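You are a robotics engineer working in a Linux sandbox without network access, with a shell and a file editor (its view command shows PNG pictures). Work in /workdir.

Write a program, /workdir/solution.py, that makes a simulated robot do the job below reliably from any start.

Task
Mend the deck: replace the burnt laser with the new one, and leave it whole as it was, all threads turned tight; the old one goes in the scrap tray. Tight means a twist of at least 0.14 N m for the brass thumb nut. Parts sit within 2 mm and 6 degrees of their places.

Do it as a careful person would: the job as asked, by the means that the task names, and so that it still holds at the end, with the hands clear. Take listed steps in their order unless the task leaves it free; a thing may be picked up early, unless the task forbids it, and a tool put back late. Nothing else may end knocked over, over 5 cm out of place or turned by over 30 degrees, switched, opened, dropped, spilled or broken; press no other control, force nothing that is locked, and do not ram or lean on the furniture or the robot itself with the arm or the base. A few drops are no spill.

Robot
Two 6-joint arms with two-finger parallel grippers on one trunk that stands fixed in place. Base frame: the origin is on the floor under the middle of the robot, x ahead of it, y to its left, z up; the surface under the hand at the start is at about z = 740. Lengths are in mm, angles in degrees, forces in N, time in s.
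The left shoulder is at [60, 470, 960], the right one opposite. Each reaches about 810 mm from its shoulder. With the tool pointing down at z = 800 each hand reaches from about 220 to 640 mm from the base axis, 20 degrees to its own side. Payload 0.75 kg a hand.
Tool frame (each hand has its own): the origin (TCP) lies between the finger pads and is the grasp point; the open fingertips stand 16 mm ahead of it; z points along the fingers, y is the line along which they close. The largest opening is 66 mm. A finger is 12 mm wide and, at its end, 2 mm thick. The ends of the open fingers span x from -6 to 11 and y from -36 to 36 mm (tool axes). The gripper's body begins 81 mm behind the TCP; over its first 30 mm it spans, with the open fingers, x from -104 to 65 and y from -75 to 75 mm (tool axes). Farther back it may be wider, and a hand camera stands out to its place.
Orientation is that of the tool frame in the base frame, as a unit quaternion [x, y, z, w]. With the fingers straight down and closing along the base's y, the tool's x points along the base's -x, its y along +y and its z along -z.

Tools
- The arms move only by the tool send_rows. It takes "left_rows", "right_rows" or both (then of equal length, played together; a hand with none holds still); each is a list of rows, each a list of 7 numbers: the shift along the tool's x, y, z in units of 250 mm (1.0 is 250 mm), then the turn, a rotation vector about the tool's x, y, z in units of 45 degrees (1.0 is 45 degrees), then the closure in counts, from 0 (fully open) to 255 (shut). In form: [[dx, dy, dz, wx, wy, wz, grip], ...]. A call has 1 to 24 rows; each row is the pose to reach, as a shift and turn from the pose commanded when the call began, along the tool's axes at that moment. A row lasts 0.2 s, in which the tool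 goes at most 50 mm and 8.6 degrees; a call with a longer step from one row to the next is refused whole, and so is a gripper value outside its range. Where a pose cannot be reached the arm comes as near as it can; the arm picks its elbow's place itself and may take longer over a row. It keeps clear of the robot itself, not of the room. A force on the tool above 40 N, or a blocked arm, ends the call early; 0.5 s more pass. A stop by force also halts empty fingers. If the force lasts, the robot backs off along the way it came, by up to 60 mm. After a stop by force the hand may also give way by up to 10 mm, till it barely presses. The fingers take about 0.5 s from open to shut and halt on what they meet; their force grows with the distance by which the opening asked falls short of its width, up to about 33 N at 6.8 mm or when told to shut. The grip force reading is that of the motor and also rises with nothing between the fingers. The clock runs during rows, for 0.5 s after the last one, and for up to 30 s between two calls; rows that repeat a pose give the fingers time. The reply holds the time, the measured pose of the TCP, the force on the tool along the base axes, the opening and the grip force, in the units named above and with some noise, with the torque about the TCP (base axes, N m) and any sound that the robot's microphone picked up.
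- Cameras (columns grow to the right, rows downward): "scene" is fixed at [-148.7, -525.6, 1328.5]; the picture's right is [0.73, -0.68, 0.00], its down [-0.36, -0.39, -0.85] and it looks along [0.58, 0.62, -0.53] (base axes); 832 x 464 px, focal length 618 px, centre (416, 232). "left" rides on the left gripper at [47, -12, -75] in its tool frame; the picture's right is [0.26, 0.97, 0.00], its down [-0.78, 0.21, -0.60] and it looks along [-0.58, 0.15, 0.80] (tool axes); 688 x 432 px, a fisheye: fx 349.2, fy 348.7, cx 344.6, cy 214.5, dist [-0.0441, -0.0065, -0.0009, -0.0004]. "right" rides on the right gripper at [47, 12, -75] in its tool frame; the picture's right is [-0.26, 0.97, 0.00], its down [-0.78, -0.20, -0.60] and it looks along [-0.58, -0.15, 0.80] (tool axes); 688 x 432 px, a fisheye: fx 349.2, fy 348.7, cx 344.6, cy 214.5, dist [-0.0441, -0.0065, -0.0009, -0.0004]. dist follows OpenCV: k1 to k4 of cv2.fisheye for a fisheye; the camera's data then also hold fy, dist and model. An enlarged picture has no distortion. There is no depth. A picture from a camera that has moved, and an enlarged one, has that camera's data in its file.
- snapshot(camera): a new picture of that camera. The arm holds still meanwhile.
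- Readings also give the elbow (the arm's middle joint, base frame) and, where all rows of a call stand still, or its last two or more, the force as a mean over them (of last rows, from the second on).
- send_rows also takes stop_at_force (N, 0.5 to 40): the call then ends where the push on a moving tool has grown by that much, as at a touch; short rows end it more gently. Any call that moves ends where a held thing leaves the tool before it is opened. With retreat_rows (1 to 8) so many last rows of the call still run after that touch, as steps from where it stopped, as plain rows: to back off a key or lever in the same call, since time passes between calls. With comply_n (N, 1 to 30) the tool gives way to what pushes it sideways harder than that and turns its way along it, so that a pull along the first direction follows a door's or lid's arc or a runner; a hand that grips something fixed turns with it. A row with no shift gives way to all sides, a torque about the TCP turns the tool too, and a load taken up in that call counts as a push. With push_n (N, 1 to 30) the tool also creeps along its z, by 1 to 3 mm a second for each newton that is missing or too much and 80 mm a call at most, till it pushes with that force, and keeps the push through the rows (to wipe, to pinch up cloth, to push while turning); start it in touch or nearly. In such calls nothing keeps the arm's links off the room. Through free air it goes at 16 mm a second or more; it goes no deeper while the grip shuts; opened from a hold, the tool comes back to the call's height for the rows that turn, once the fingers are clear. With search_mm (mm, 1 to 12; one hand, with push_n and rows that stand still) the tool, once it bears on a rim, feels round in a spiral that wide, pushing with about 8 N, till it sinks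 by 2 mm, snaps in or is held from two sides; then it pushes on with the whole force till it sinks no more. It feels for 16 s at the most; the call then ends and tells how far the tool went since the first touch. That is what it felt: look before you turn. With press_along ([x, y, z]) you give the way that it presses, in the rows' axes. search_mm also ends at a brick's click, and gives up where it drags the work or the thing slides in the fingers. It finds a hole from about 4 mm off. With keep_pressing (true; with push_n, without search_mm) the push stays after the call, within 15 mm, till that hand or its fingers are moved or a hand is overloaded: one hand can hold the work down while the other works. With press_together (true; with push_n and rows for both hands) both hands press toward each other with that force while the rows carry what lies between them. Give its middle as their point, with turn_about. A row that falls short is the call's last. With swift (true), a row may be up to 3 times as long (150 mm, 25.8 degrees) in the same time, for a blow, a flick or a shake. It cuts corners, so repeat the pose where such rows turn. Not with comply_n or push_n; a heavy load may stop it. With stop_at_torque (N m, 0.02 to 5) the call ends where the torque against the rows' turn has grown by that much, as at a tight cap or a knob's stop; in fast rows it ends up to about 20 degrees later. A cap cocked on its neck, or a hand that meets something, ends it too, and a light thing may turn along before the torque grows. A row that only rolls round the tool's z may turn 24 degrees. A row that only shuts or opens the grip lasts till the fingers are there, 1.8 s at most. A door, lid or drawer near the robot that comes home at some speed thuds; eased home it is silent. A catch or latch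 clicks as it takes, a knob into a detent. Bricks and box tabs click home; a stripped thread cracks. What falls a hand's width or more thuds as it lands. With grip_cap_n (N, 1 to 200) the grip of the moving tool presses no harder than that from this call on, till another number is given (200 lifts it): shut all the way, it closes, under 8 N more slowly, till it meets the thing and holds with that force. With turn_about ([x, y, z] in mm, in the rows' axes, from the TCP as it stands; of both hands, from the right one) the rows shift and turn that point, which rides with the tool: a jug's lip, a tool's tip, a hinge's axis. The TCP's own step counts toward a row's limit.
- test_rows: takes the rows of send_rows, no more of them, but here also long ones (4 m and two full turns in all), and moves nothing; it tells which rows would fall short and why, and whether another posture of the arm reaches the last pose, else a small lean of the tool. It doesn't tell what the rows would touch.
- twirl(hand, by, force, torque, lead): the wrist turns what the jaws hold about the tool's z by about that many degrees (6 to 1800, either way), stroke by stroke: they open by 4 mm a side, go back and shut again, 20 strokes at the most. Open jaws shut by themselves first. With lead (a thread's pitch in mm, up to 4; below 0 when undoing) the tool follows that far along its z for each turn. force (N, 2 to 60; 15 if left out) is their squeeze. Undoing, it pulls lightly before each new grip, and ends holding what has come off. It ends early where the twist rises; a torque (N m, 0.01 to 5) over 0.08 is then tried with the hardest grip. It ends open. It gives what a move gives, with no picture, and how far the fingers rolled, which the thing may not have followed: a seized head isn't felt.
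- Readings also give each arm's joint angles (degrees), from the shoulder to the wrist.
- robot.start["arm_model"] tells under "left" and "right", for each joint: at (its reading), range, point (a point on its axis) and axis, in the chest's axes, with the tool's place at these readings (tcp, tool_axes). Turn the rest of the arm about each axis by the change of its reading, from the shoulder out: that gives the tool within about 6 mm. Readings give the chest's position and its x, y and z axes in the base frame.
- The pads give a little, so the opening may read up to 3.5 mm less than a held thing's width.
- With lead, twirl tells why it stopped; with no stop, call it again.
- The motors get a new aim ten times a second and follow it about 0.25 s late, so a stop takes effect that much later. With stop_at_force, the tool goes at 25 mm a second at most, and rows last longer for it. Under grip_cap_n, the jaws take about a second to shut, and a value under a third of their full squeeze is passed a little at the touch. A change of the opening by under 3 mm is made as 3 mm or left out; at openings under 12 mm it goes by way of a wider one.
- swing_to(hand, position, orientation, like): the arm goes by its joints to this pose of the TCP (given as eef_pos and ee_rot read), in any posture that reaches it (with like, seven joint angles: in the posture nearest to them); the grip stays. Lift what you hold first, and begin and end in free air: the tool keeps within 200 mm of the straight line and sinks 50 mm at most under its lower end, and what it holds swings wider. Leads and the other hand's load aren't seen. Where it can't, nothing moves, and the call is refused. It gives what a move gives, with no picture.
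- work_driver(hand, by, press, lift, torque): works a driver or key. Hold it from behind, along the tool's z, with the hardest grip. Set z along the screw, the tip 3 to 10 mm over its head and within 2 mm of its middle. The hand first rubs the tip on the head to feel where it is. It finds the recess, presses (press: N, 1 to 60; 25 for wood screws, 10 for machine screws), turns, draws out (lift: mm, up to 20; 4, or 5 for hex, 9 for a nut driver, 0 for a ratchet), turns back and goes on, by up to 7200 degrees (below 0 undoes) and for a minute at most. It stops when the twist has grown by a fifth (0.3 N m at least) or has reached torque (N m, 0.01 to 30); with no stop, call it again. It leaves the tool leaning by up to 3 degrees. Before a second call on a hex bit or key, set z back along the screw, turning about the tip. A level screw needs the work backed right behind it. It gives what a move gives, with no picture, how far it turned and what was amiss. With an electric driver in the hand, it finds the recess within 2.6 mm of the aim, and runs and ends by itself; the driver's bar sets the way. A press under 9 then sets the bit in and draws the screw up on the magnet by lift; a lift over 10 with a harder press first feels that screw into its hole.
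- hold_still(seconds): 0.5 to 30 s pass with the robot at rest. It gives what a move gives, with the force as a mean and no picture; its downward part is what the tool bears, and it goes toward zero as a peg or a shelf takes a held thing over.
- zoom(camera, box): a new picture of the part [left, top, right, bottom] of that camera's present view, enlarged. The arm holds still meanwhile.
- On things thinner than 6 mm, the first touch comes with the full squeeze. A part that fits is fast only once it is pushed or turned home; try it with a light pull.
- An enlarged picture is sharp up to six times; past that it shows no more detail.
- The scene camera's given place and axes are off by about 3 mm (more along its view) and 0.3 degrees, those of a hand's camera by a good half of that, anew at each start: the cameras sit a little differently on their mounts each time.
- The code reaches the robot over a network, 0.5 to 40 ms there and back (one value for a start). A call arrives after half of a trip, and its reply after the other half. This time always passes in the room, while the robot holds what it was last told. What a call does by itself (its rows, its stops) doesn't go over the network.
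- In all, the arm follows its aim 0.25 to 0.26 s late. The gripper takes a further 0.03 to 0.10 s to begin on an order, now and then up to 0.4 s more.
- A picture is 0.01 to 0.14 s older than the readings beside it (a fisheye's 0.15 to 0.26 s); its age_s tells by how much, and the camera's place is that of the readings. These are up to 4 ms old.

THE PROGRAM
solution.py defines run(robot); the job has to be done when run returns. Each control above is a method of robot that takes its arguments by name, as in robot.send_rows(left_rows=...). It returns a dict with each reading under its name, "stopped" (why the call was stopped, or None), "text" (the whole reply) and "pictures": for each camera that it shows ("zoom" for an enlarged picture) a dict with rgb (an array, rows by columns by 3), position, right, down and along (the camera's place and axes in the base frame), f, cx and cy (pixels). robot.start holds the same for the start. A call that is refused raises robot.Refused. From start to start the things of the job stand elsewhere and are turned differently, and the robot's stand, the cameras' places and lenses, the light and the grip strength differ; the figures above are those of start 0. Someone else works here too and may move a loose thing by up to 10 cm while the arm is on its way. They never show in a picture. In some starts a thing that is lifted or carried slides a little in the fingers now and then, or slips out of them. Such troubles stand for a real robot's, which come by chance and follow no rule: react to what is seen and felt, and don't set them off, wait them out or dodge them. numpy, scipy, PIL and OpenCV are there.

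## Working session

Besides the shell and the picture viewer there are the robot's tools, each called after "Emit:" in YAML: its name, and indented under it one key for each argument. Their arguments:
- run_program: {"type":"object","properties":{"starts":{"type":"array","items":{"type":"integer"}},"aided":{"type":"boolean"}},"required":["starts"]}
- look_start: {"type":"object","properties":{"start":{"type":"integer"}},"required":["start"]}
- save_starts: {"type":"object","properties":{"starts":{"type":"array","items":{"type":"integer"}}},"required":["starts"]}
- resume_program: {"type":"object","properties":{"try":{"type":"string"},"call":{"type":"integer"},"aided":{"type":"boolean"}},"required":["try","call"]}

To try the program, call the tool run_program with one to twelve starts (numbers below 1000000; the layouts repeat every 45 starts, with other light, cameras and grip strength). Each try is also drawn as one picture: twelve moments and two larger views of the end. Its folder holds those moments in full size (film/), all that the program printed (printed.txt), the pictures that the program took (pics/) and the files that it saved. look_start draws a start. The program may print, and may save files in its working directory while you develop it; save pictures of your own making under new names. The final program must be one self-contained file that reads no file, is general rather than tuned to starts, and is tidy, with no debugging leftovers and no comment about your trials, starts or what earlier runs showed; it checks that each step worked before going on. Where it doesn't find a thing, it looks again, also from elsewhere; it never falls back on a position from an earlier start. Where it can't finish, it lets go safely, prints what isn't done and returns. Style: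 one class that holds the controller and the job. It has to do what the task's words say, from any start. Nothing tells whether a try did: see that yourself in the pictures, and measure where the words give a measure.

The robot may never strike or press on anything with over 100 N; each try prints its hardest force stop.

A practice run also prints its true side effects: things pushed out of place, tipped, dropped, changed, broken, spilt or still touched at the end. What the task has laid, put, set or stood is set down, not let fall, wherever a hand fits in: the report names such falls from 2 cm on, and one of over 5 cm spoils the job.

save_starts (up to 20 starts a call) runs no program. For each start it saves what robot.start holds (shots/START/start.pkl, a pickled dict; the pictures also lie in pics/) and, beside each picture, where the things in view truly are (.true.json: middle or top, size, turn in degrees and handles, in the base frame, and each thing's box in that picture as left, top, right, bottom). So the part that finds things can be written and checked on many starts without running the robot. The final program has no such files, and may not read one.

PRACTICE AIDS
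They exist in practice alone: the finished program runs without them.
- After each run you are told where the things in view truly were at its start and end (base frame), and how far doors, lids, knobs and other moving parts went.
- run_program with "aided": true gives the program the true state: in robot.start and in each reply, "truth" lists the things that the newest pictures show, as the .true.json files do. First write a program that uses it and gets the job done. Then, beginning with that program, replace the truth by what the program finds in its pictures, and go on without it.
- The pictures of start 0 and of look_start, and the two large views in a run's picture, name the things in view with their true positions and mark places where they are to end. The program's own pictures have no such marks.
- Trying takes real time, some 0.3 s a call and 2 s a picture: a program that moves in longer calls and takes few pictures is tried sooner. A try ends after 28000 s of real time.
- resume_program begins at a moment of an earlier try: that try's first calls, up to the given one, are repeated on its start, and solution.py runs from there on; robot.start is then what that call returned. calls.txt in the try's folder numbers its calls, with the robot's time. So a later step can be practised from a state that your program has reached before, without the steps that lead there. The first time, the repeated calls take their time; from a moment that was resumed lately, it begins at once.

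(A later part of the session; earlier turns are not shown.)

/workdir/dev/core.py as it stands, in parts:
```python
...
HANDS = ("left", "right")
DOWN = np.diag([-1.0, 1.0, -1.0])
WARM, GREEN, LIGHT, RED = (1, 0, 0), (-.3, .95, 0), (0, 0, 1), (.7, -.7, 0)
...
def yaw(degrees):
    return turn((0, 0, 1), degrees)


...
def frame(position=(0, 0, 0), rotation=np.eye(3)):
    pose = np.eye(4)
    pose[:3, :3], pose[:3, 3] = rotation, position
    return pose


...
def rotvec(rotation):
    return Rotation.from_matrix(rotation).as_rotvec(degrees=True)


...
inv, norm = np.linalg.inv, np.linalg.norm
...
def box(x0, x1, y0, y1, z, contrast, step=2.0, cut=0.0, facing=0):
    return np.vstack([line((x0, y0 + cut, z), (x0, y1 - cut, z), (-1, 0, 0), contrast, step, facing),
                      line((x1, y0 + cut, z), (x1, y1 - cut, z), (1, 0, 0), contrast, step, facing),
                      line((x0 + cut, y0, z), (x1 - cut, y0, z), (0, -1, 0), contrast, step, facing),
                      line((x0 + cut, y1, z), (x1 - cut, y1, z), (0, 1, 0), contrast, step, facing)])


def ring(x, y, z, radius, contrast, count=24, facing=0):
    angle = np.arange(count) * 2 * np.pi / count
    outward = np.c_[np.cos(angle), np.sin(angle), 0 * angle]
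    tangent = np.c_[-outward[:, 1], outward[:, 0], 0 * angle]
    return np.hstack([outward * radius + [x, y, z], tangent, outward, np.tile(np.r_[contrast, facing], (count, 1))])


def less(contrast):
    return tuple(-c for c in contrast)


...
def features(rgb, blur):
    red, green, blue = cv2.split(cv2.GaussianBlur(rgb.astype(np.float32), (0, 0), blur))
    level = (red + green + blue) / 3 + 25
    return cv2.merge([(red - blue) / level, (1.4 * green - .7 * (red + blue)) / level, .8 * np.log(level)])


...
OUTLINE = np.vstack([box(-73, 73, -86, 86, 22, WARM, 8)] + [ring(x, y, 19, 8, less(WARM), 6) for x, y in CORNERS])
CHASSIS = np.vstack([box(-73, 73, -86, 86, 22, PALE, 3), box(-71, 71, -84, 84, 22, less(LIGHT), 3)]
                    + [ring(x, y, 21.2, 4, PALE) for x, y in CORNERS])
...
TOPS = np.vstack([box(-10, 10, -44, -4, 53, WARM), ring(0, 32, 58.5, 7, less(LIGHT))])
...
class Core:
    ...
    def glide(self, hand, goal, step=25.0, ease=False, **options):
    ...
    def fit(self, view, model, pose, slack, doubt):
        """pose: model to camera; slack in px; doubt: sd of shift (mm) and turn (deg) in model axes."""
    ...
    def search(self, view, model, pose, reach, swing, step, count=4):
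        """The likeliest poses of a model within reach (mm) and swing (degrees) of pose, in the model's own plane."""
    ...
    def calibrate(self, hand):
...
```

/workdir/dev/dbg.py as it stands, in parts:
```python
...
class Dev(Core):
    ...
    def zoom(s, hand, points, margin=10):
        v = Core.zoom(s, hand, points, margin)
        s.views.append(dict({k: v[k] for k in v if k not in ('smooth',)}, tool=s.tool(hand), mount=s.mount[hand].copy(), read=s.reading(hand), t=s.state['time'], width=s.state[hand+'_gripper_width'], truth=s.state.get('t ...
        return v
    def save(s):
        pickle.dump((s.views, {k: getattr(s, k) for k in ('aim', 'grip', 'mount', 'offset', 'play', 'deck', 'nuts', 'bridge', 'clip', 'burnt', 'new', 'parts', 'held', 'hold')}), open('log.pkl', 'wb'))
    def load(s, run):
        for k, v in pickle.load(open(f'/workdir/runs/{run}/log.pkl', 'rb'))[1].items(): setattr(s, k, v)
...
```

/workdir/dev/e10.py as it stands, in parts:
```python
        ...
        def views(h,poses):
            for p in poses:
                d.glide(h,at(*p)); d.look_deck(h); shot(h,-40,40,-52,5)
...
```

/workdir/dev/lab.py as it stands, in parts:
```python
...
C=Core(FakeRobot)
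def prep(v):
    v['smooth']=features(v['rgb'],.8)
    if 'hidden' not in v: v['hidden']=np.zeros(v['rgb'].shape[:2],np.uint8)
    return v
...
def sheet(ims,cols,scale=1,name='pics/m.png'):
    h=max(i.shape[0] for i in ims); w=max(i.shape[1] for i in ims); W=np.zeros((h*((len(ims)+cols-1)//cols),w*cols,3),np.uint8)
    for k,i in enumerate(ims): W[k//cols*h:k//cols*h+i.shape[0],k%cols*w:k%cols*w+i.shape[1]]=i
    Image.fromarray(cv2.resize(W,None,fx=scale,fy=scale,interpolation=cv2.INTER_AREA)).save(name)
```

```bash
cd /workdir && cat > /tmp/m.py <<'EOF'
import sys; sys.path.insert(0,'/workdir/dev')
from lab import *
for s in list(range(0,47,4)):
    d=pickle.load(open(f'shots/{s}/start.pkl','rb'))
    out=[]
    for h in HANDS:
        p=d['pictures'][h]; cam=frame(p['position'],np.array([p['right'],p['down'],p['along']]).T)
        T=frame(d[h+'_eef_pos'],Rotation.from_quat(d[h+'_ee_rot']).as_matrix())
        M=inv(T)@cam
        out+= [M[:3,3], rotvec(M[:3,:3]@C.mount[h][:3,:3].T), np.array([p['f'],p['cx'],p['cy']])]
    print(s,*out)
d=pickle.load(open(f'shots/0/start.pkl','rb'))
print(d['arm_model']['right']); print(d['text'])
EOF
python3 /tmp/m.py; python3 - <<'EOF'
import pickle,numpy as np
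np.set_printoptions(precision=2,suppress=True,linewidth=200)
import sys; sys.path.insert(0,'/workdir/dev')
v,s=pickle.load(open('/workdir/runs/016_start0/log.pkl','rb'))
print(s['offset'],s['play'],s['mount']); print([x['rgb'].shape for x in v[:8]])
EOF
```

```text
0 [ 47.53 -12.63 -75.81] [ 0.14 -0.07  0.02] [349.2 344.6 214.5] [ 46.51  12.39 -75.63] [ 0.13  0.07 -0.12] [349.2 344.6 214.5]
4 [ 47.85 -12.25 -75.24] [-0.07 -0.06 -0.  ] [349.2 344.6 214.5] [ 48.18  12.14 -75.59] [ 0.04 -0.07 -0.15] [349.2 344.6 214.5]
8 [ 46.48 -12.68 -75.79] [-0.08  0.09  0.01] [349.2 344.6 214.5] [ 47.21  13.24 -75.56] [-0.01 -0.04 -0.13] [349.2 344.6 214.5]
12 [ 47.01 -12.54 -76.06] [-0.07  0.    0.14] [349.2 344.6 214.5] [ 47.43  13.29 -75.83] [ 0.01  0.03 -0.04] [349.2 344.6 214.5]
16 [ 47.26 -12.94 -76.05] [-0.03 -0.03  0.14] [349.2 344.6 214.5] [ 46.46  12.89 -75.83] [ 0.07 -0.14 -0.08] [349.2 344.6 214.5]
20 [ 47.01 -12.79 -75.93] [-0.07  0.06  0.14] [349.2 344.6 214.5] [ 46.33  12.73 -75.57] [-0.07 -0.02 -0.04] [349.2 344.6 214.5]
24 [ 47.56 -12.49 -76.02] [-0.08 -0.03  0.08] [349.2 344.6 214.5] [ 47.03  11.83 -75.84] [ 0.02 -0.02 -0.03] [349.2 344.6 214.5]
28 [ 46.78 -12.18 -76.03] [0.04 0.06 0.13] [349.2 344.6 214.5] [ 47.48  13.09 -75.93] [0.   0.11 0.03] [349.2 344.6 214.5]
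32 [ 47.28 -12.68 -76.07] [-0.04  0.08  0.08] [349.2 344.6 214.5] [ 46.44  12.04 -75.86] [ 0.   -0.01  0.02] [349.2 344.6 214.5]
36 [ 47.16 -12.14 -75.96] [-0.13 -0.04  0.14] [349.2 344.6 214.5] [ 47.93  12.99 -75.72] [0.03 0.   0.03] [349.2 344.6 214.5]
40 [ 47.43 -12.18 -75.97] [-0.04  0.03  0.06] [349.2 344.6 214.5] [ 46.68  11.39 -75.82] [-0.07  0.12 -0.06] [349.2 344.6 214.5]
44 [ 46.38 -12.38 -75.97] [0.08 0.04 0.02] [349.2 344.6 214.5] [ 47.68  13.39 -75.83] [ 0.13 -0.13 -0.1 ] [349.2 344.6 214.5]
{'at': [30.62, 7.37, 0.0, 90.71, -0.07, 82.63, 30.54], 'range': [[-175.0, 175.0], [-104.0, 70.0], [0.0, 0.0], [2.0, 178.0], [-175.0, 175.0], [-105.0, 126.0], [-175.0, 175.0]], 'point': [[60.0, -470.0, -48.1], [60.0, -470.0, 0.0], [60.0, -470.0, 0.0], [143.9, -420.3, 289.9], [314.3, -319.4, 261.8], [399.5, -269.0, 247.7], [398.5, -269.8, 143.0]], 'axis': [[0.0, 0.0, 1.0], [-0.5094, 0.8605, 0.0], [0.0, 0.0, 0.0], [-0.5094, 0.8605, 0.0], [0.852, 0.5043, -0.1405], [-0.5096, 0.8604, -0.0013], [-0.01, -0.0074, -0.9999]], 'slides': [False, False, False, False, False, False, False], 'tcp': [397.6, -270.5, 48.0], 'tool_axes': [[-1.0, -0.0008, 0.0092], [-0.0009, 1.0, -0.0074], [-0.0092, -0.0074, -0.9999]]}
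time: 0.0
left_eef_pos: [347.5, 67.3, 985.5]
left_ee_rot: [0.001, 1.0, 0.007, -0.005]
left_ft_force: [0.4, -0.1, 0.3]
left_torque: [0.0, 0.02, 0.01]
left_gripper_width: 66.0
left_grasp_force: 0.0
left_joint angles: [54.5, 29.1, 0.0, 62.4, 0.0, 89.4, 54.4]
left_elbow: [175.1, 309.1, 1193.1]
right_eef_pos: [397.7, -270.5, 1007.9]
right_ee_rot: [0.0, 1.0, -0.004, -0.004]
right_ft_force: [-0.4, 0.6, 1.1]
right_torque: [0.05, 0.03, 0.01]
right_gripper_width: 66.0
right_grasp_force: 0.1
right_joint angles: [30.6, 7.4, 0.0, 90.7, -0.1, 82.6, 30.5]
right_elbow: [144.0, -420.2, 1250.1]
chest position: [-0.0, -0.1, 960.1]
chest axes: [[1.0, 0.0, 0.0], [0.0, 1.0, 0.0], [0.0, 0.0, 1.0]]
{'left': array([-0.96,  0.99, -1.26,  3.59,  1.36,  1.36]), 'right': array([-1.61,  1.15, -1.87,  1.92,  3.45, -0.  ])} {'left': array([[-0.05,  0.25, -0.3 , -0.25, -0.18, -0.15],
       [ 0.16,  2.93,  0.4 ,  0.25,  0.22,  0.21]]), 'right': array([[-0.08,  0.22, -0.3 , -0.22, -0.19, -0.13],
       [ 0.09,  2.59,  0.48,  0.25,  0.23,  0.13]])} {'left': array([[  0.26,  -0.78,  -0.58,  46.94],
       [  0.97,   0.21,   0.15, -11.74],
       [  0.  ,  -0.6 ,   0.8 , -74.22],
       [  0.  ,   0.  ,   0.  ,   1.  ]]), 'right': array([[ -0.26,  -0.78,  -0.58,  48.96],
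       [  0.97,  -0.21,  -0.15,  14.49],
       [ -0.  ,  -0.6 ,   0.8 , -78.21],
       [  0.  ,   0.  ,   0.  ,   1.  ]])}
[(688, 688, 3), (688, 688, 3), (688, 688, 3), (688, 688, 3), (688, 688, 3), (688, 688, 3), (688, 688, 3), (688, 688, 3)]
```

```bash
cd /workdir && cat > dev/e16.py <<'EOF'
def run(robot):
    d=Dev(robot)
    try:
        T=robot.snapshot(camera='scene')['truth']; pickle.dump(T,open('truth.pkl','wb'))
        for h,s in (('left',1),('right',-1)): d.glide(h,frame((330,400*s,990),DOWN),40)
        for h,s in (('left',1),('right',-1)):
            for k,(x,y,z,a) in enumerate(((380,400,960,90),(330,250,960,90),(230,200,960,0),(330,130,930,45))):
                d.glide(h,frame((x,y*s,z),yaw(-a*s)@DOWN),40)
                d.zoom(h,[(-300,-300,10),(-300,300,10),(47,300,10),(47,-300,10),(150,0,100)])
                m=d.mount[h].copy(); d.calibrate(h); d.views[-1]['cal']=d.mount[h].copy(); d.mount[h]=m
            d.glide(h,frame((330,400*s,990),DOWN),40)
    finally: d.save()
EOF
cat dev/core.py dev/dbg.py dev/e16.py > solution.py
```

```text
(no output)
```

Emit:
run_program:
  starts: [0,6,8,21,36,39,41,19]
  aided: true

```text
start 0: the program ran to its end; ended at 40 s after 39 calls; force stops 0; side effects: none; picture: runs/022_start0/film.png
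truly, at the start (base frame, mm): new laser middle [345.0, -270.0, 756.0], turned -145.0 degrees; clamp bridge middle [365.0, -40.0, 798.0], turned -90.0 degrees; laser clip middle [365.0, -76.0, 782.0], turned -90.0 degrees; brass thumb nut middle [365.0, 30.0, 808.0], turned -90.0 degrees; brass thumb nut middle [365.0, -110.0, 808.0], turned -90.0 degrees; burnt laser middle [365.0, -66.0, 776.0], turned -90.0 degrees; scrap tray top [380.0, 175.0, 752.0], turned -90.0 degrees; drive deck chassis middle [365.0, -40.0, 779.0], turned -90.0 degrees; scrap tray middle [380.0, 175.0, 759.0], turned -90.0 degrees; blue job tray middle [325.0, -40.0, 767.0], turned -90.0 degrees; leaflet middle [583.0, -13.0, 873.0], turned -89.0 degrees
truly, at the end (base frame, mm): new laser middle [345.0, -270.0, 756.0], turned -145.0 degrees; clamp bridge middle [365.0, -40.0, 798.0], turned -90.0 degrees; laser clip middle [365.0, -76.0, 782.0], turned -90.0 degrees; brass thumb nut middle [365.0, 30.0, 808.0], turned -90.0 degrees; brass thumb nut middle [365.0, -110.0, 808.0], turned -90.0 degrees; burnt laser middle [365.0, -66.0, 776.0], turned -90.0 degrees; scrap tray top [380.0, 175.0, 752.0], turned -90.0 degrees; scrap tray middle [380.0, 175.0, 759.0], turned -90.0 degrees; drive deck chassis middle [365.0, -40.0, 779.0], turned -90.0 degrees; white parts box inner wall middle [272.0, -750.0, 741.0], turned to 0.0 degrees (shut 90.0, open 0.0); blue job tray middle [325.0, -40.0, 767.0], turned -90.0 degrees
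truly, parts that move: white parts box inner wall turns from 90 (shut) to 0 (open) degrees: 0 at the start, 0 to 0 on the way, 0 at the end; white parts box wall top turns from 90 (shut) to 0 (open) degrees: -0 at the start, -0 to -0 on the way, -0 at the end
   9.4 calib left 0.86 [-0.17  0.77  1.71]
  12.3 calib left 0.85 [-0.17  0.77  1.72]
  16.9 calib left 0.85 [-0.17  0.78  1.72]
  20.0 calib left 0.72 [-0.14  0.74  1.62]
  26.8 calib right 0.86 [ 1.87  1.98 -2.32]
  29.6 calib right 0.85 [ 1.86  1.99 -2.29]
  34.3 calib right 0.85 [ 1.86  1.98 -2.31]
  37.3 calib right 0.69 [ 1.84  1.98 -2.3 ]

start 6: the program ran to its end; ended at 39 s after 39 calls; force stops 0; side effects: none; picture: runs/022_start6/film.png
truly, at the start (base frame, mm): new laser middle [451.0, -115.0, 756.0], turned 19.0 degrees; clamp bridge middle [465.0, 60.0, 798.0], turned -90.0 degrees; laser clip middle [465.0, 24.0, 782.0], turned -90.0 degrees; brass thumb nut middle [465.0, 130.0, 808.0], turned -90.0 degrees; brass thumb nut middle [465.0, -10.0, 808.0], turned -90.0 degrees; burnt laser middle [465.0, 34.0, 776.0], turned -90.0 degrees; scrap tray top [480.0, 275.0, 752.0], turned -90.0 degrees; blue job tray middle [425.0, 60.0, 767.0], turned -90.0 degrees; drive deck chassis middle [465.0, 60.0, 779.0], turned -90.0 degrees; scrap tray middle [480.0, 275.0, 759.0], turned -90.0 degrees; leaflet middle [680.0, 60.0, 873.0], turned -90.0 degrees
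truly, at the end (base frame, mm): new laser middle [451.0, -115.0, 756.0], turned 19.0 degrees; clamp bridge middle [465.0, 60.0, 798.0], turned -90.0 degrees; laser clip middle [465.0, 24.0, 782.0], turned -90.0 degrees; brass thumb nut middle [465.0, 130.0, 808.0], turned -90.0 degrees; brass thumb nut middle [465.0, -10.0, 808.0], turned -90.0 degrees; burnt laser middle [465.0, 34.0, 776.0], turned -90.0 degrees; scrap tray top [480.0, 275.0, 752.0], turned -90.0 degrees; scrap tray middle [480.0, 275.0, 759.0], turned -90.0 degrees; white parts box inner wall middle [372.0, -650.0, 741.0], turned to 0.0 degrees (shut 90.0, open 0.0); white parts box wall top middle [372.0, -675.0, 741.0], turned to -0.0 degrees (shut 90.0, open 0.0); white parts box front wall middle [372.0, -701.0, 741.0], turned to -0.0 degrees (shut 90.0, open 0.0); white parts box right front ear middle [263.0, -699.0, 741.0], turned to -0.0 degrees (shut 90.0, open 0.0); white parts box left front ear middle [481.0, -699.0, 741.0], turned to -0.0 degrees (shut 90.0, open 0.0); blue job tray middle [425.0, 60.0, 767.0], turned -90.0 degrees; drive deck chassis middle [465.0, 60.0, 779.0], turned -90.0 degrees
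truly, parts that move: white parts box inner wall turns from 90 (shut) to 0 (open) degrees: 0 at the start, 0 to 0 on the way, 0 at the end; white parts box wall top turns from 90 (shut) to 0 (open) degrees: -0 at the start, -0 to -0 on the way, -0 at the end; white parts box front wall turns from 90 (shut) to 0 (open) degrees: -0 at the start, -0 to -0 on the way, -0 at the end; white parts box right front ear turns from 90 (shut) to 0 (open) degrees: -0 at the start, -0 to -0 on the way, -0 at the end; white parts box left front ear turns from 90 (shut) to 0 (open) degrees: -0 at the start, -0 to -0 on the way, -0 at the end
   9.9 calib left 0.73 [-0.18 -1.05  1.28]
  12.3 calib left 0.68 [-0.19 -1.06  1.18]
  16.9 calib left 0.84 [-0.16 -1.05  1.26]
  19.9 calib left 0.82 [-0.16 -1.05  1.25]
  26.8 calib right 0.82 [-0.81 -0.79  1.13]
  29.4 calib right 0.59 [-0.78 -0.77  1.21]
  34.0 calib right 0.84 [-0.79 -0.79  1.2 ]
  37.0 calib right 0.82 [-0.82 -0.77  1.19]

start 8: the program ran to its end; ended at 40 s after 39 calls; force stops 0; side effects: none; picture: runs/022_start8/film.png
truly, at the start (base frame, mm): new laser middle [488.0, -283.0, 756.0], turned -29.0 degrees; clamp bridge middle [515.0, -90.0, 798.0], turned -90.0 degrees; laser clip middle [515.0, -126.0, 782.0], turned -90.0 degrees; brass thumb nut middle [515.0, -20.0, 808.0], turned -90.0 degrees; brass thumb nut middle [515.0, -160.0, 808.0], turned -90.0 degrees; burnt laser middle [515.0, -116.0, 776.0], turned -90.0 degrees; scrap tray top [505.0, 77.0, 752.0], turned 64.0 degrees; scrap tray middle [505.0, 77.0, 759.0], turned 64.0 degrees; blue job tray middle [475.0, -90.0, 767.0], turned -90.0 degrees; drive deck chassis middle [515.0, -90.0, 779.0], turned -90.0 degrees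; leaflet middle [730.0, -90.0, 873.0], turned -90.0 degrees
truly, at the end (base frame, mm): new laser middle [488.0, -283.0, 756.0], turned -29.0 degrees; clamp bridge middle [515.0, -90.0, 798.0], turned -90.0 degrees; laser clip middle [515.0, -126.0, 782.0], turned -90.0 degrees; brass thumb nut middle [515.0, -20.0, 808.0], turned -90.0 degrees; burnt laser middle [515.0, -116.0, 776.0], turned -90.0 degrees; scrap tray top [505.0, 77.0, 752.0], turned 64.0 degrees; blue job tray middle [475.0, -90.0, 767.0], turned -90.0 degrees; drive deck chassis middle [515.0, -90.0, 779.0], turned -90.0 degrees; scrap tray middle [505.0, 77.0, 759.0], turned 64.0 degrees
   9.9 calib left 0.75 [ 1.36  0.06 -4.17]
  12.6 calib left 0.65 [ 1.38  0.03 -4.21]
  17.2 calib left 0.86 [ 1.4   0.07 -4.15]
  20.2 calib left 0.77 [ 1.39  0.06 -4.14]
  26.9 calib right 0.52 [ 1.32  2.08 -2.26]
  29.6 calib right 0.52 [0.03 0.51 0.76]
  34.2 calib right 0.84 [-0.02  0.47  0.86]
  37.2 calib right 0.79 [-0.02  0.46  0.78]

start 21: the program ran to its end; ended at 40 s after 39 calls; force stops 0; side effects: none; picture: runs/022_start21/film.png
truly, at the start (base frame, mm): new laser middle [391.0, -219.0, 762.0], turned -22.0 degrees; clamp bridge middle [365.0, -40.0, 798.0], turned -90.0 degrees; laser clip middle [365.0, -76.0, 782.0], turned -90.0 degrees; brass thumb nut middle [365.0, 30.0, 808.0], turned -90.0 degrees; brass thumb nut middle [365.0, -110.0, 808.0], turned -90.0 degrees; burnt laser middle [365.0, -66.0, 776.0], turned -90.0 degrees; scrap tray top [380.0, 175.0, 752.0], turned -90.0 degrees; drive deck chassis middle [365.0, -40.0, 779.0], turned -90.0 degrees; scrap tray middle [380.0, 175.0, 759.0], turned -90.0 degrees; blue job tray middle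 [325.0, -40.0, 767.0], turned -90.0 degrees; leaflet middle [580.0, -40.0, 873.0], turned -90.0 degrees
truly, at the end (base frame, mm): new laser middle [391.0, -219.0, 762.0], turned -22.0 degrees; clamp bridge middle [365.0, -40.0, 798.0], turned -90.0 degrees; laser clip middle [365.0, -76.0, 782.0], turned -90.0 degrees; brass thumb nut middle [365.0, 30.0, 808.0], turned -90.0 degrees; brass thumb nut middle [365.0, -110.0, 808.0], turned -90.0 degrees; burnt laser middle [365.0, -66.0, 776.0], turned -90.0 degrees; scrap tray top [380.0, 175.0, 752.0], turned -90.0 degrees; scrap tray middle [380.0, 175.0, 759.0], turned -90.0 degrees; white parts box inner wall middle [272.0, -750.0, 741.0], turned to 0.0 degrees (shut 90.0, open 0.0); drive deck chassis middle [365.0, -40.0, 779.0], turned -90.0 degrees; blue job tray middle [325.0, -40.0, 767.0], turned -90.0 degrees
truly, parts that move: white parts box inner wall turns from 90 (shut) to 0 (open) degrees: 0 at the start, 0 to 0 on the way, 0 at the end; door lever turns from 0 (shut) to 40 (open) degrees: -0 at the start, -0 to -0 on the way, -0 at the end; white parts box wall top turns from 90 (shut) to 0 (open) degrees: -0 at the start, -0 to -0 on the way, -0 at the end
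   9.7 calib left 0.85 [-1.55  0.02  0.57]
  12.3 calib left 0.83 [-1.57  0.03  0.58]
  17.0 calib left 0.85 [-1.55  0.04  0.58]
  20.0 calib left 0.74 [-1.54 -0.01  0.47]
  26.9 calib right 0.8 [-0.39 -0.01 -0.83]
  29.6 calib right 0.8 [-0.4  -0.01 -0.78]
  34.2 calib right 0.75 [-0.39 -0.01 -0.84]
  37.3 calib right 0.63 [-0.42 -0.02 -0.84]

start 36: the program ran to its end; ended at 41 s after 39 calls; force stops 0; side effects: none; picture: runs/022_start36/film.png
truly, at the start (base frame, mm): new laser middle [294.0, 34.0, 756.0], turned 49.0 degrees; clamp bridge middle [365.0, -90.0, 798.0], turned -90.0 degrees; laser clip middle [365.0, -126.0, 782.0], turned -90.0 degrees; brass thumb nut middle [365.0, -20.0, 808.0], turned -90.0 degrees; brass thumb nut middle [365.0, -160.0, 808.0], turned -90.0 degrees; burnt laser middle [365.0, -116.0, 776.0], turned -90.0 degrees; scrap tray top [380.0, 125.0, 752.0], turned -90.0 degrees; scrap tray middle [380.0, 125.0, 759.0], turned -90.0 degrees; drive deck chassis middle [365.0, -90.0, 779.0], turned -90.0 degrees; blue job tray middle [325.0, -90.0, 767.0], turned -90.0 degrees; leaflet middle [580.0, -90.0, 873.0], turned -90.0 degrees
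truly, at the end (base frame, mm): new laser middle [294.0, 34.0, 756.0], turned 49.0 degrees; clamp bridge middle [365.0, -90.0, 798.0], turned -90.0 degrees; laser clip middle [365.0, -126.0, 782.0], turned -90.0 degrees; brass thumb nut middle [365.0, -20.0, 808.0], turned -90.0 degrees; brass thumb nut middle [365.0, -160.0, 808.0], turned -90.0 degrees; burnt laser middle [365.0, -116.0, 776.0], turned -90.0 degrees; scrap tray top [380.0, 125.0, 752.0], turned -90.0 degrees; scrap tray middle [380.0, 125.0, 759.0], turned -90.0 degrees; drive deck chassis middle [365.0, -90.0, 779.0], turned -90.0 degrees; blue job tray middle [325.0, -90.0, 767.0], turned -90.0 degrees; leaflet middle [580.0, -90.0, 873.0], turned -90.0 degrees
  10.0 calib left 0.86 [-0.79  1.18 -1.71]
  12.8 calib left 0.84 [-0.8   1.19 -1.72]
  17.5 calib left 0.81 [-0.78  1.16 -1.79]
  20.7 calib left 0.8 [-0.81  1.19 -1.75]
  27.5 calib right 0.83 [-0.48  1.17 -3.01]
  30.2 calib right 0.8 [-0.49  1.17 -2.96]
  35.1 calib right 0.77 [-0.5   1.2  -3.04]
  38.2 calib right 0.7 [-0.51  1.18 -3.02]

start 39: the program ran to its end; ended at 40 s after 39 calls; force stops 0; side effects: none; picture: runs/022_start39/film.png
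truly, at the start (base frame, mm): new laser middle [616.0, -338.0, 756.0], turned 169.0 degrees; clamp bridge middle [515.0, -90.0, 798.0], turned -90.0 degrees; laser clip middle [515.0, -126.0, 782.0], turned -90.0 degrees; brass thumb nut middle [515.0, -20.0, 808.0], turned -90.0 degrees; brass thumb nut middle [515.0, -160.0, 808.0], turned -90.0 degrees; burnt laser middle [515.0, -116.0, 776.0], turned -90.0 degrees; scrap tray top [530.0, 125.0, 752.0], turned -90.0 degrees; blue job tray middle [475.0, -90.0, 767.0], turned -90.0 degrees; drive deck chassis middle [515.0, -90.0, 779.0], turned -90.0 degrees; scrap tray middle [530.0, 125.0, 759.0], turned -90.0 degrees; leaflet middle [730.0, -90.0, 873.0], turned -90.0 degrees
truly, at the end (base frame, mm): new laser middle [616.0, -338.0, 756.0], turned 169.0 degrees; clamp bridge middle [515.0, -90.0, 798.0], turned -90.0 degrees; laser clip middle [515.0, -126.0, 782.0], turned -90.0 degrees; brass thumb nut middle [515.0, -20.0, 808.0], turned -90.0 degrees; brass thumb nut middle [515.0, -160.0, 808.0], turned -90.0 degrees; burnt laser middle [515.0, -116.0, 776.0], turned -90.0 degrees; scrap tray top [530.0, 125.0, 752.0], turned -90.0 degrees; scrap tray middle [530.0, 125.0, 759.0], turned -90.0 degrees; blue job tray middle [475.0, -90.0, 767.0], turned -90.0 degrees; drive deck chassis middle [515.0, -90.0, 779.0], turned -90.0 degrees
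   9.5 calib left 0.68 [ 1.32 -0.49 -1.69]
  12.2 calib left 0.53 [ 1.41 -0.58 -1.85]
  16.9 calib left 0.82 [ 1.48 -0.52 -1.64]
  20.0 calib left 0.75 [ 1.51 -0.51 -1.68]
  26.7 calib right 0.57 [ 0.47  0.78 -2.48]
  29.4 calib right 0.39 [ 1.22  1.76 -4.34]
  34.3 calib right 0.8 [-0.25 -0.12 -0.52]
  37.4 calib right 0.76 [-0.23 -0.14 -0.57]

start 41: the program ran to its end; ended at 41 s after 39 calls; force stops 0; side effects: none; picture: runs/022_start41/film.png
truly, at the start (base frame, mm): new laser middle [438.0, -303.0, 756.0], turned 117.0 degrees; clamp bridge middle [465.0, -140.0, 798.0], turned -90.0 degrees; laser clip middle [465.0, -176.0, 782.0], turned -90.0 degrees; brass thumb nut middle [465.0, -70.0, 808.0], turned -90.0 degrees; brass thumb nut middle [465.0, -210.0, 808.0], turned -90.0 degrees; burnt laser middle [465.0, -166.0, 776.0], turned -90.0 degrees; scrap tray top [426.0, 18.0, 752.0], turned 160.0 degrees; scrap tray middle [426.0, 18.0, 759.0], turned 160.0 degrees; blue job tray middle [425.0, -140.0, 767.0], turned -90.0 degrees; drive deck chassis middle [465.0, -140.0, 779.0], turned -90.0 degrees; leaflet middle [685.0, -160.0, 873.0], turned -90.0 degrees
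truly, at the end (base frame, mm): new laser middle [438.0, -303.0, 756.0], turned 117.0 degrees; clamp bridge middle [465.0, -140.0, 798.0], turned -90.0 degrees; laser clip middle [465.0, -176.0, 782.0], turned -90.0 degrees; brass thumb nut middle [465.0, -70.0, 808.0], turned -90.0 degrees; brass thumb nut middle [465.0, -210.0, 808.0], turned -90.0 degrees; burnt laser middle [465.0, -166.0, 776.0], turned -90.0 degrees; scrap tray top [426.0, 18.0, 752.0], turned 160.0 degrees; blue job tray middle [425.0, -140.0, 767.0], turned -90.0 degrees; drive deck chassis middle [465.0, -140.0, 779.0], turned -90.0 degrees
   9.9 calib left 0.85 [ 3.95 -1.84 -4.23]
  12.7 calib left 0.68 [ 3.97 -1.86 -4.21]
  17.4 calib left 0.84 [ 3.95 -1.81 -4.25]
  20.6 calib left 0.84 [ 3.93 -1.83 -4.2 ]
  27.5 calib right 0.78 [ 1.52  1.15 -0.6 ]
  30.5 calib right 0.53 [ 1.53  1.16 -0.56]
  35.2 calib right 0.83 [ 1.51  1.19 -0.4 ]
  38.3 calib right 0.68 [ 1.5   1.16 -0.55]

start 19: the program ran to its end; ended at 39 s after 39 calls; force stops 0; side effects: none; picture: runs/022_start19/film.png
truly, at the start (base frame, mm): new laser middle [421.0, -209.0, 756.0], turned 87.0 degrees; clamp bridge middle [465.0, -90.0, 798.0], turned -90.0 degrees; laser clip middle [465.0, -126.0, 782.0], turned -90.0 degrees; brass thumb nut middle [465.0, -20.0, 808.0], turned -90.0 degrees; brass thumb nut middle [465.0, -160.0, 808.0], turned -90.0 degrees; burnt laser middle [465.0, -116.0, 776.0], turned -90.0 degrees; scrap tray top [472.0, 72.0, 752.0], turned 80.0 degrees; scrap tray middle [472.0, 72.0, 759.0], turned 80.0 degrees; blue job tray middle [425.0, -90.0, 767.0], turned -90.0 degrees; drive deck chassis middle [465.0, -90.0, 779.0], turned -90.0 degrees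; leaflet middle [680.0, -90.0, 873.0], turned -90.0 degrees
truly, at the end (base frame, mm): new laser middle [421.0, -209.0, 756.0], turned 87.0 degrees; clamp bridge middle [465.0, -90.0, 798.0], turned -90.0 degrees; laser clip middle [465.0, -126.0, 782.0], turned -90.0 degrees; brass thumb nut middle [465.0, -20.0, 808.0], turned -90.0 degrees; brass thumb nut middle [465.0, -160.0, 808.0], turned -90.0 degrees; burnt laser middle [465.0, -116.0, 776.0], turned -90.0 degrees; scrap tray top [472.0, 72.0, 752.0], turned 80.0 degrees; blue job tray middle [425.0, -90.0, 767.0], turned -90.0 degrees; drive deck chassis middle [465.0, -90.0, 779.0], turned -90.0 degrees; scrap tray middle [472.0, 72.0, 759.0], turned 80.0 degrees
   9.5 calib left 0.84 [-1.37 -1.64 -0.6 ]
  12.0 calib left 0.73 [-1.34 -1.67 -0.72]
  16.6 calib left 0.86 [-1.36 -1.63 -0.58]
  19.6 calib left 0.85 [-1.37 -1.63 -0.58]
  26.4 calib right 0.81 [-2.18  1.49  0.93]
  29.0 calib right 0.3 [-1.18  1.24  1.35]
  33.6 calib right 0.86 [-2.16  1.5   0.97]
  36.6 calib right 0.75 [-2.15  1.48  0.86]
```

```bash
cd /workdir && cat > /tmp/m.py <<'EOF'
import sys; sys.path.insert(0,'/workdir/dev')
from lab import *
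ims=[]
for s in (0,39):
    V,S=pickle.load(open(f'runs/022_start{s}/log.pkl','rb'))
    ims+=[v['rgb'] for v in V[::2]]
print([ (v['rgb'].shape,v['f']) for v in V[::2]][:2])
sheet(ims,4,.55)
EOF
python3 /tmp/m.py
```

```text
[((688, 688, 3), 302.9), ((688, 688, 3), 302.9)]
```

View /workdir/pics/m.png

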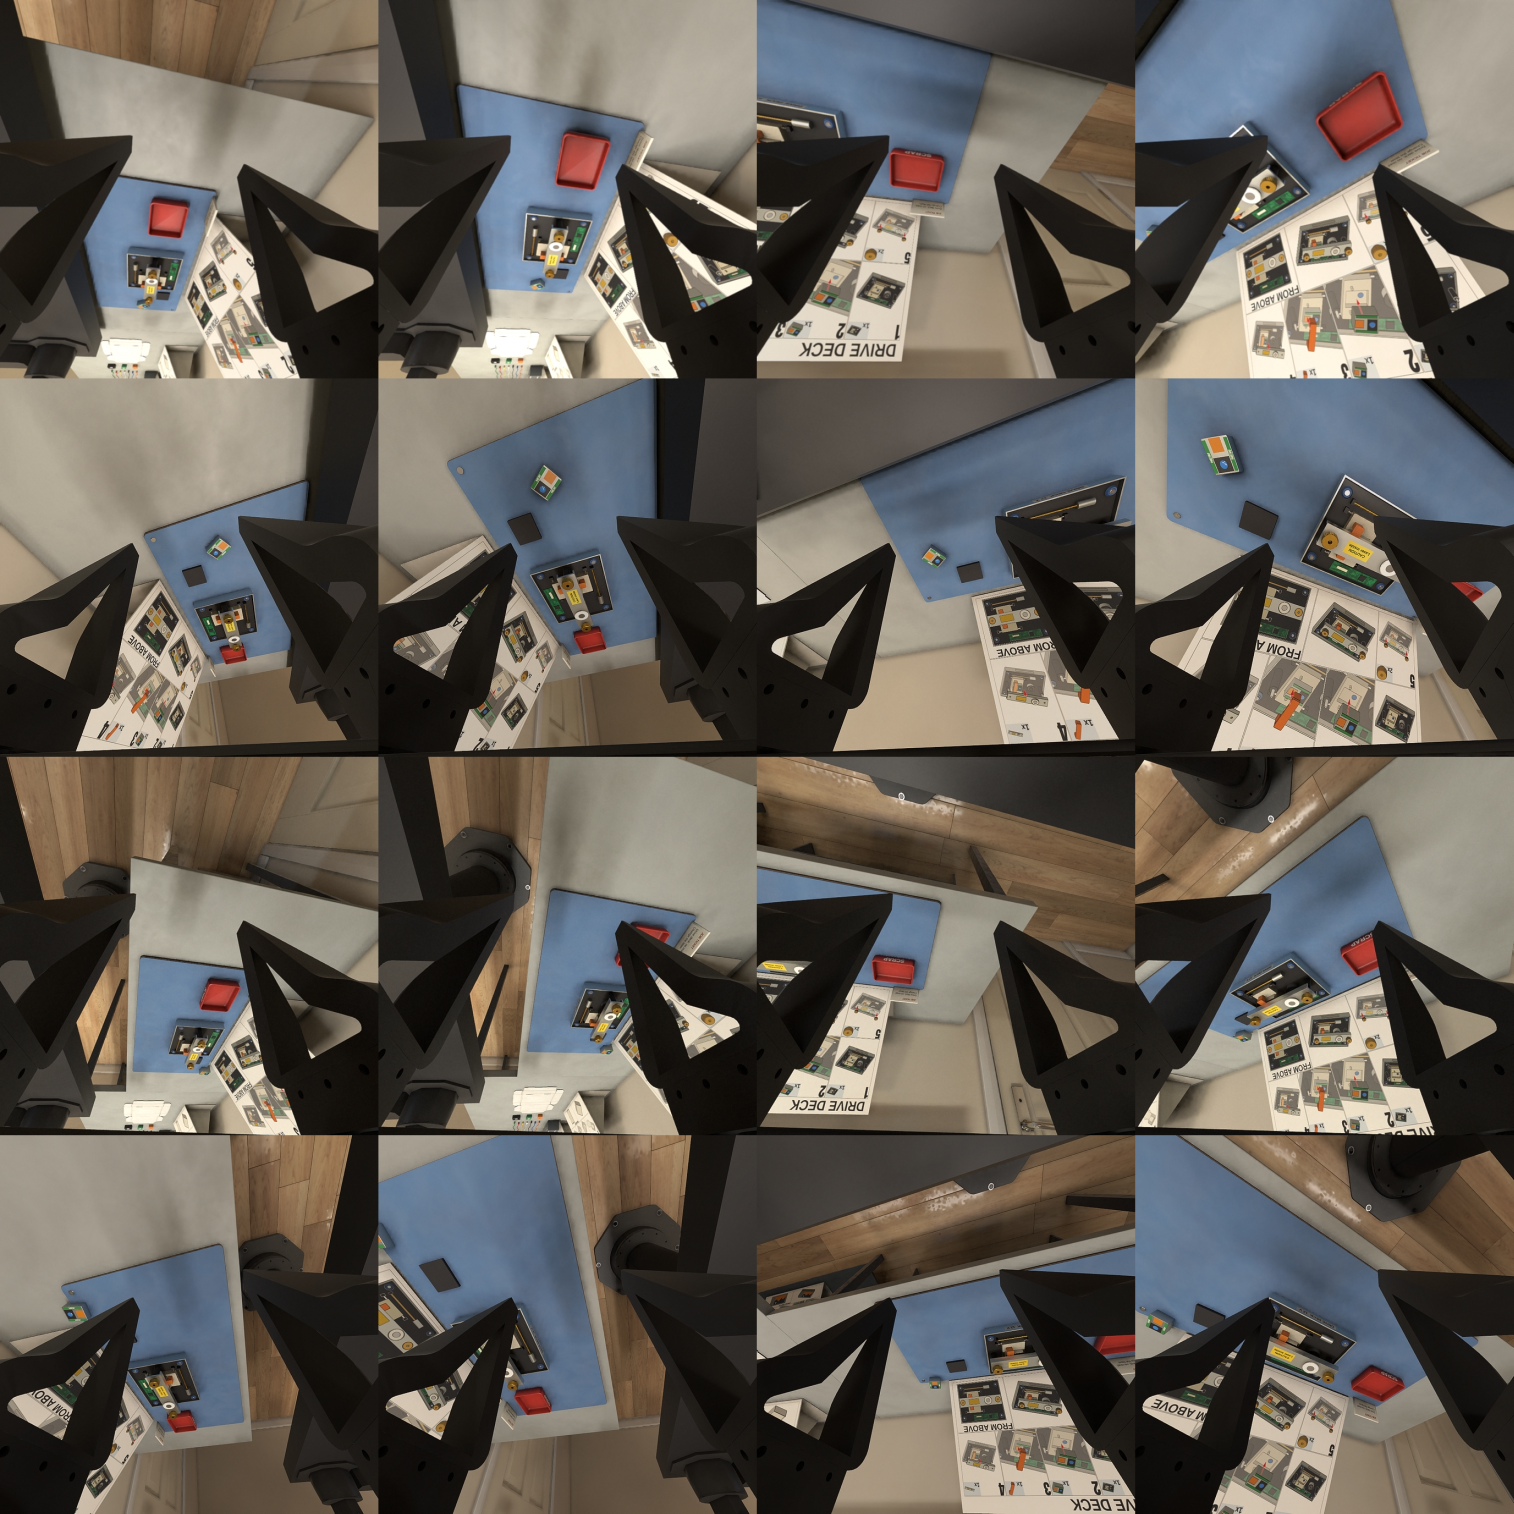

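```bash
cd /workdir && cat > /tmp/s1.py <<'EOF'
import sys; sys.path.insert(0,'/workdir/dev')
from lab import *
import json,time
ims=[]
ROUGH=np.vstack([OUTLINE, box(-10, 10, -44, -4, 53, WARM,6), ring(0, 32, 58.5, 7, less(LIGHT),6)])
for s in range(47):
    d=pickle.load(open(f'shots/{s}/start.pkl','rb'))
    v=prep(dict(d['pictures']['scene'])); v['pose']=frame(v['position'],np.array([v['right'],v['down'],v['along']]).T)
    T=[t for c in ('scene','left','right') for t in json.load(open(f'shots/{s}/pics/000_{c}.true.json'))['things'] if 'drive deck' in t['name'] and 'centre' in t][0]
    t0=time.time()
    c=C.search(v,ROUGH,inv(v['pose'])@frame((440,-30,748)),(200,250),30,6,4)
    r=[C.fit(v,np.vstack([CHASSIS,TOPS]),p,4,(6,6,.01,.01,.01,4)) for p,_ in c]
    k=int(np.argmax([x[1] for x in r])); P=v['pose']@r[k][0]
    print(s,np.round([x[1] for x in c],2),np.round([x[1] for x in r],2),k,P[:2,3]-T['centre'][:2],'%.1f'%rotvec(P[:3,:3])[2],'%.1fs'%(time.time()-t0))
EOF
python3 /tmp/s1.py
```

```text
0 [0.56 0.31 0.27 0.26] [0.64 0.31 0.33 0.32] 0 [-4.22 -0.18] 0.3 1.4s
1 [0.67 0.34 0.32 0.31] [0.61 0.34 0.24 0.3 ] 0 [-6.74  1.51] -0.3 1.4s
2 [0.65 0.32 0.27 0.26] [0.73 0.3  0.27 0.33] 0 [ 0.34 -3.83] 0.1 1.4s
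3 [0.59 0.33 0.31 0.28] [0.71 0.38 0.35 0.28] 0 [1.75 7.06] 0.1 1.4s
4 [0.52 0.25 0.23 0.22] [0.57 0.32 0.35 0.29] 0 [-9.84 -7.01] -0.5 1.4s
5 [0.64 0.34 0.28 0.26] [0.67 0.33 0.27 0.3 ] 0 [-4.75 -2.48] 0.0 1.3s
6 [0.62 0.3  0.29 0.28] [0.64 0.4  0.43 0.29] 0 [ 7.05 -8.06] 0.2 1.3s
7 [0.66 0.36 0.27 0.25] [0.75 0.31 0.61 0.32] 0 [ 3.79 -1.16] -0.1 1.3s
8 [0.66 0.32 0.29 0.27] [0.66 0.34 0.32 0.15] 0 [ -5.93 -10.76] 0.2 1.3s
9 [0.6  0.32 0.32 0.32] [0.68 0.36 0.28 0.31] 0 [-3.83 -2.4 ] 0.2 1.3s
10 [0.36 0.26 0.25 0.23] [0.53 0.35 0.23 0.32] 0 [ 1.23 -7.12] 0.4 1.3s
11 [0.41 0.25 0.23 0.23] [0.61 0.26 0.21 0.2 ] 0 [1.62 5.64] -0.3 1.4s
12 [0.67 0.31 0.31 0.28] [0.72 0.29 0.3  0.4 ] 0 [-4.86 -3.28] -0.3 1.4s
13 [0.68 0.32 0.3  0.29] [0.75 0.32 0.33 0.33] 0 [ 2.85 -6.79] 0.2 1.4s
14 [0.6  0.34 0.32 0.29] [0.7  0.31 0.3  0.29] 0 [-1.38  0.24] 0.0 1.4s
15 [0.65 0.35 0.33 0.3 ] [0.69 0.36 0.31 0.27] 0 [4.11 0.37] 0.1 1.2s
16 [0.38 0.24 0.24 0.24] [0.53 0.2  0.27 0.34] 0 [-4.49  5.31] -0.4 1.3s
17 [0.57 0.32 0.25 0.25] [0.62 0.35 0.31 0.19] 0 [6.36 8.56] -0.3 1.4s
18 [0.5  0.32 0.27 0.26] [0.61 0.32 0.33 0.38] 0 [-0.4  -1.32] 0.6 1.3s
19 [0.61 0.3  0.29 0.27] [0.73 0.32 0.3  0.29] 0 [5.01 3.32] -0.1 1.4s
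20 [0.42 0.26 0.23 0.23] [0.5  0.31 0.33 0.28] 0 [-3.07  2.78] 0.0 1.3s
21 [0.49 0.27 0.27 0.26] [0.58 0.24 0.31 0.25] 0 [-13.46  -6.78] 0.5 1.3s
22 [0.67 0.32 0.3  0.29] [0.71 0.26 0.29 0.27] 0 [-1.71  3.64] 0.3 1.4s
23 [0.62 0.28 0.27 0.26] [0.63 0.25 0.34 0.3 ] 0 [2.04 4.17] 0.3 1.4s
24 [0.57 0.31 0.25 0.25] [0.66 0.32 0.32 0.33] 0 [5.48 0.67] 0.0 1.4s
25 [0.61 0.32 0.29 0.29] [0.66 0.35 0.29 0.31] 0 [3.49 3.2 ] 0.3 1.4s
26 [0.53 0.32 0.25 0.24] [0.6  0.32 0.24 0.25] 0 [-1.16 -3.42] -0.1 1.4s
27 [0.63 0.34 0.29 0.26] [0.66 0.37 0.38 0.26] 0 [2.   3.33] 0.3 1.3s
28 [0.59 0.29 0.29 0.27] [0.62 0.33 0.38 0.29] 0 [-8.54 -2.53] -0.2 1.4s
29 [0.48 0.31 0.25 0.24] [0.63 0.62 0.28 0.35] 0 [ 2.32 -8.14] 0.5 1.4s
30 [0.65 0.33 0.28 0.28] [0.74 0.29 0.3  0.71] 0 [-6.22  3.57] -0.0 1.5s
31 [0.64 0.37 0.31 0.3 ] [0.7  0.29 0.36 0.28] 0 [-3.41  3.36] -0.1 1.2s
32 [0.6  0.29 0.29 0.27] [0.72 0.33 0.34 0.28] 0 [-0.28  9.84] 0.3 1.3s
33 [0.45 0.31 0.27 0.26] [0.56 0.4  0.55 0.31] 0 [-2.08 -1.8 ] 0.0 1.4s
34 [0.6  0.32 0.29 0.28] [0.69 0.33 0.39 0.28] 0 [2.22 4.93] 0.3 1.3s
35 [0.63 0.29 0.28 0.27] [0.64 0.33 0.26 0.32] 0 [-0.55 -0.51] 0.3 1.2s
36 [0.58 0.3  0.29 0.26] [0.68 0.35 0.37 0.28] 0 [5.11 1.41] 0.3 1.3s
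37 [0.57 0.3  0.28 0.25] [0.62 0.29 0.32 0.34] 0 [-1.28  8.03] 0.3 1.3s
38 [0.67 0.35 0.34 0.32] [0.7  0.35 0.37 0.29] 0 [-1.4  -5.46] -0.0 1.3s
39 [0.52 0.28 0.26 0.25] [0.65 0.29 0.15 0.14] 0 [ 1.06 -2.55] -0.0 1.4s
40 [0.69 0.35 0.34 0.31] [0.66 0.34 0.29 0.33] 0 [-0.07 -1.49] 0.1 1.3s
41 [0.54 0.33 0.27 0.26] [0.66 0.35 0.21 0.32] 0 [3.09 0.52] -0.0 1.3s
42 [0.58 0.29 0.24 0.22] [0.67 0.36 0.33 0.27] 0 [-1.72 -2.18] 0.1 1.3s
43 [0.62 0.33 0.3  0.28] [0.72 0.34 0.29 0.3 ] 0 [-4.51 -3.61] 0.2 1.3s
44 [0.68 0.35 0.34 0.32] [0.67 0.29 0.35 0.29] 0 [ 1.02 -5.35] 0.1 1.3s
45 [0.69 0.29 0.29 0.27] [0.71 0.32 0.3  0.31] 0 [ 2.89 -0.81] 0.2 1.4s
46 [0.6  0.32 0.3  0.26] [0.69 0.32 0.36 0.3 ] 0 [-3.4   1.04] 0.1 1.4s
```

```bash
cd /workdir && df -h /workdir | tail -1; du -sh runs; ls runs/022_start0 runs/022_start0/pics | head -40 | tr '\n' ' '; head -8 runs/022_start0/calls.txt; cat > /tmp/s2.py <<'EOF'
import sys; sys.path.insert(0,'/workdir/dev')
from lab import *
ims=[]
for s in (0,6,8,21,36,39,41,19):
    V,S=pickle.load(open(f'runs/022_start{s}/log.pkl','rb'))
    for v in (V[2],V[10]):
        F=features(v['rgb'],1.2)
        w=F[...,0]; m=w<-.2
        print(s,v['hand'],np.percentile(w[m],[5,50,95]), np.histogram(w,np.arange(-.8,.3,.1))[0]//1000)
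        ims.append(cv2.applyColorMap(np.clip((w+.8)*200,0,255).astype(np.uint8),cv2.COLORMAP_TURBO)[...,::-1])
sheet(ims,6,.36)
EOF
python3 /tmp/s2.py
```

```text
/dev/vda        252G  3.0G   79G   4% /
1.3G	runs
runs/022_start0: calls.txt film film.png log.pkl pics printed.txt solution.py truth.pkl  runs/022_start0/pics: 000_left.json 000_left.png 000_right.json 000_right.png 000_scene.json 000_scene.png 001_scene.json 001_scene.png 009_zoom.json 009_zoom.png 010_zoom.json 010_zoom.png 014_zoom.json 014_zoom.png 015_zoom.json 015_zoom.png 019_zoom.json 019_zoom.png 020_zoom.json 020_zoom.png 023_zoom.json 023_zoom.png 024_zoom.json 024_zoom.png 029_zoom.json 029_zoom.png 030_zoom.json 030_zoom.png 034_zoom.json 1 0.1 s snapshot
2 0.8 s swing_to
3 3.2 s send_rows
4 3.9 s swing_to
5 5.2 s send_rows
6 8.4 s send_rows
7 9.4 s hold_still
8 9.4 s zoom
0 left [-0.34 -0.31 -0.25] [  0   0   0   0  38  18   5  10  68 278]
0 right [-0.31 -0.27 -0.24] [  0   0   0   0   8  84   4  17  15 280]
6 left [-0.35 -0.32 -0.28] [  0   0   0   0  76  22   2   2 117 177]
6 right [-0.35 -0.31 -0.27] [  0   0   0   0  37  14   2   2  56 276]
8 left [-0.31 -0.28 -0.24] [  0   0   0   0   7  29   2   1  10 229]
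8 right [-0.34 -0.31 -0.27] [  0   0   0   0  67  40   2   2  21 200]
21 left [-0.45 -0.42 -0.24] [  0   0   0  43  13   5   9  80 243  59]
21 right [-0.47 -0.44 -0.3 ] [  0   0   0  91   7   5  19 129 163  15]
36 left [-0.4  -0.37 -0.28] [  0   0   0   3  38   3   6  16 320  71]
36 right [-0.47 -0.44 -0.23] [  0   0   0 110   6   9  15 124 152  44]
39 left [-0.35 -0.32 -0.27] [  0   0   0   0  32   7   1   1  73 263]
39 right [-0.34 -0.31 -0.27] [  0   0   0   0  77  34   2   2  55 186]
41 left [-0.42 -0.4  -0.28] [  0   0   0  13  16   2   1   6 259 108]
41 right [-0.46 -0.42 -0.36] [  0   0   0  96  20   2   3  54 189  30]
19 left [-0.36 -0.32 -0.26] [  0   0   0   0  35   7   1   2  92 266]
19 right [-0.38 -0.34 -0.29] [  0   0   0   0 113   8   2   3 121 123]
```

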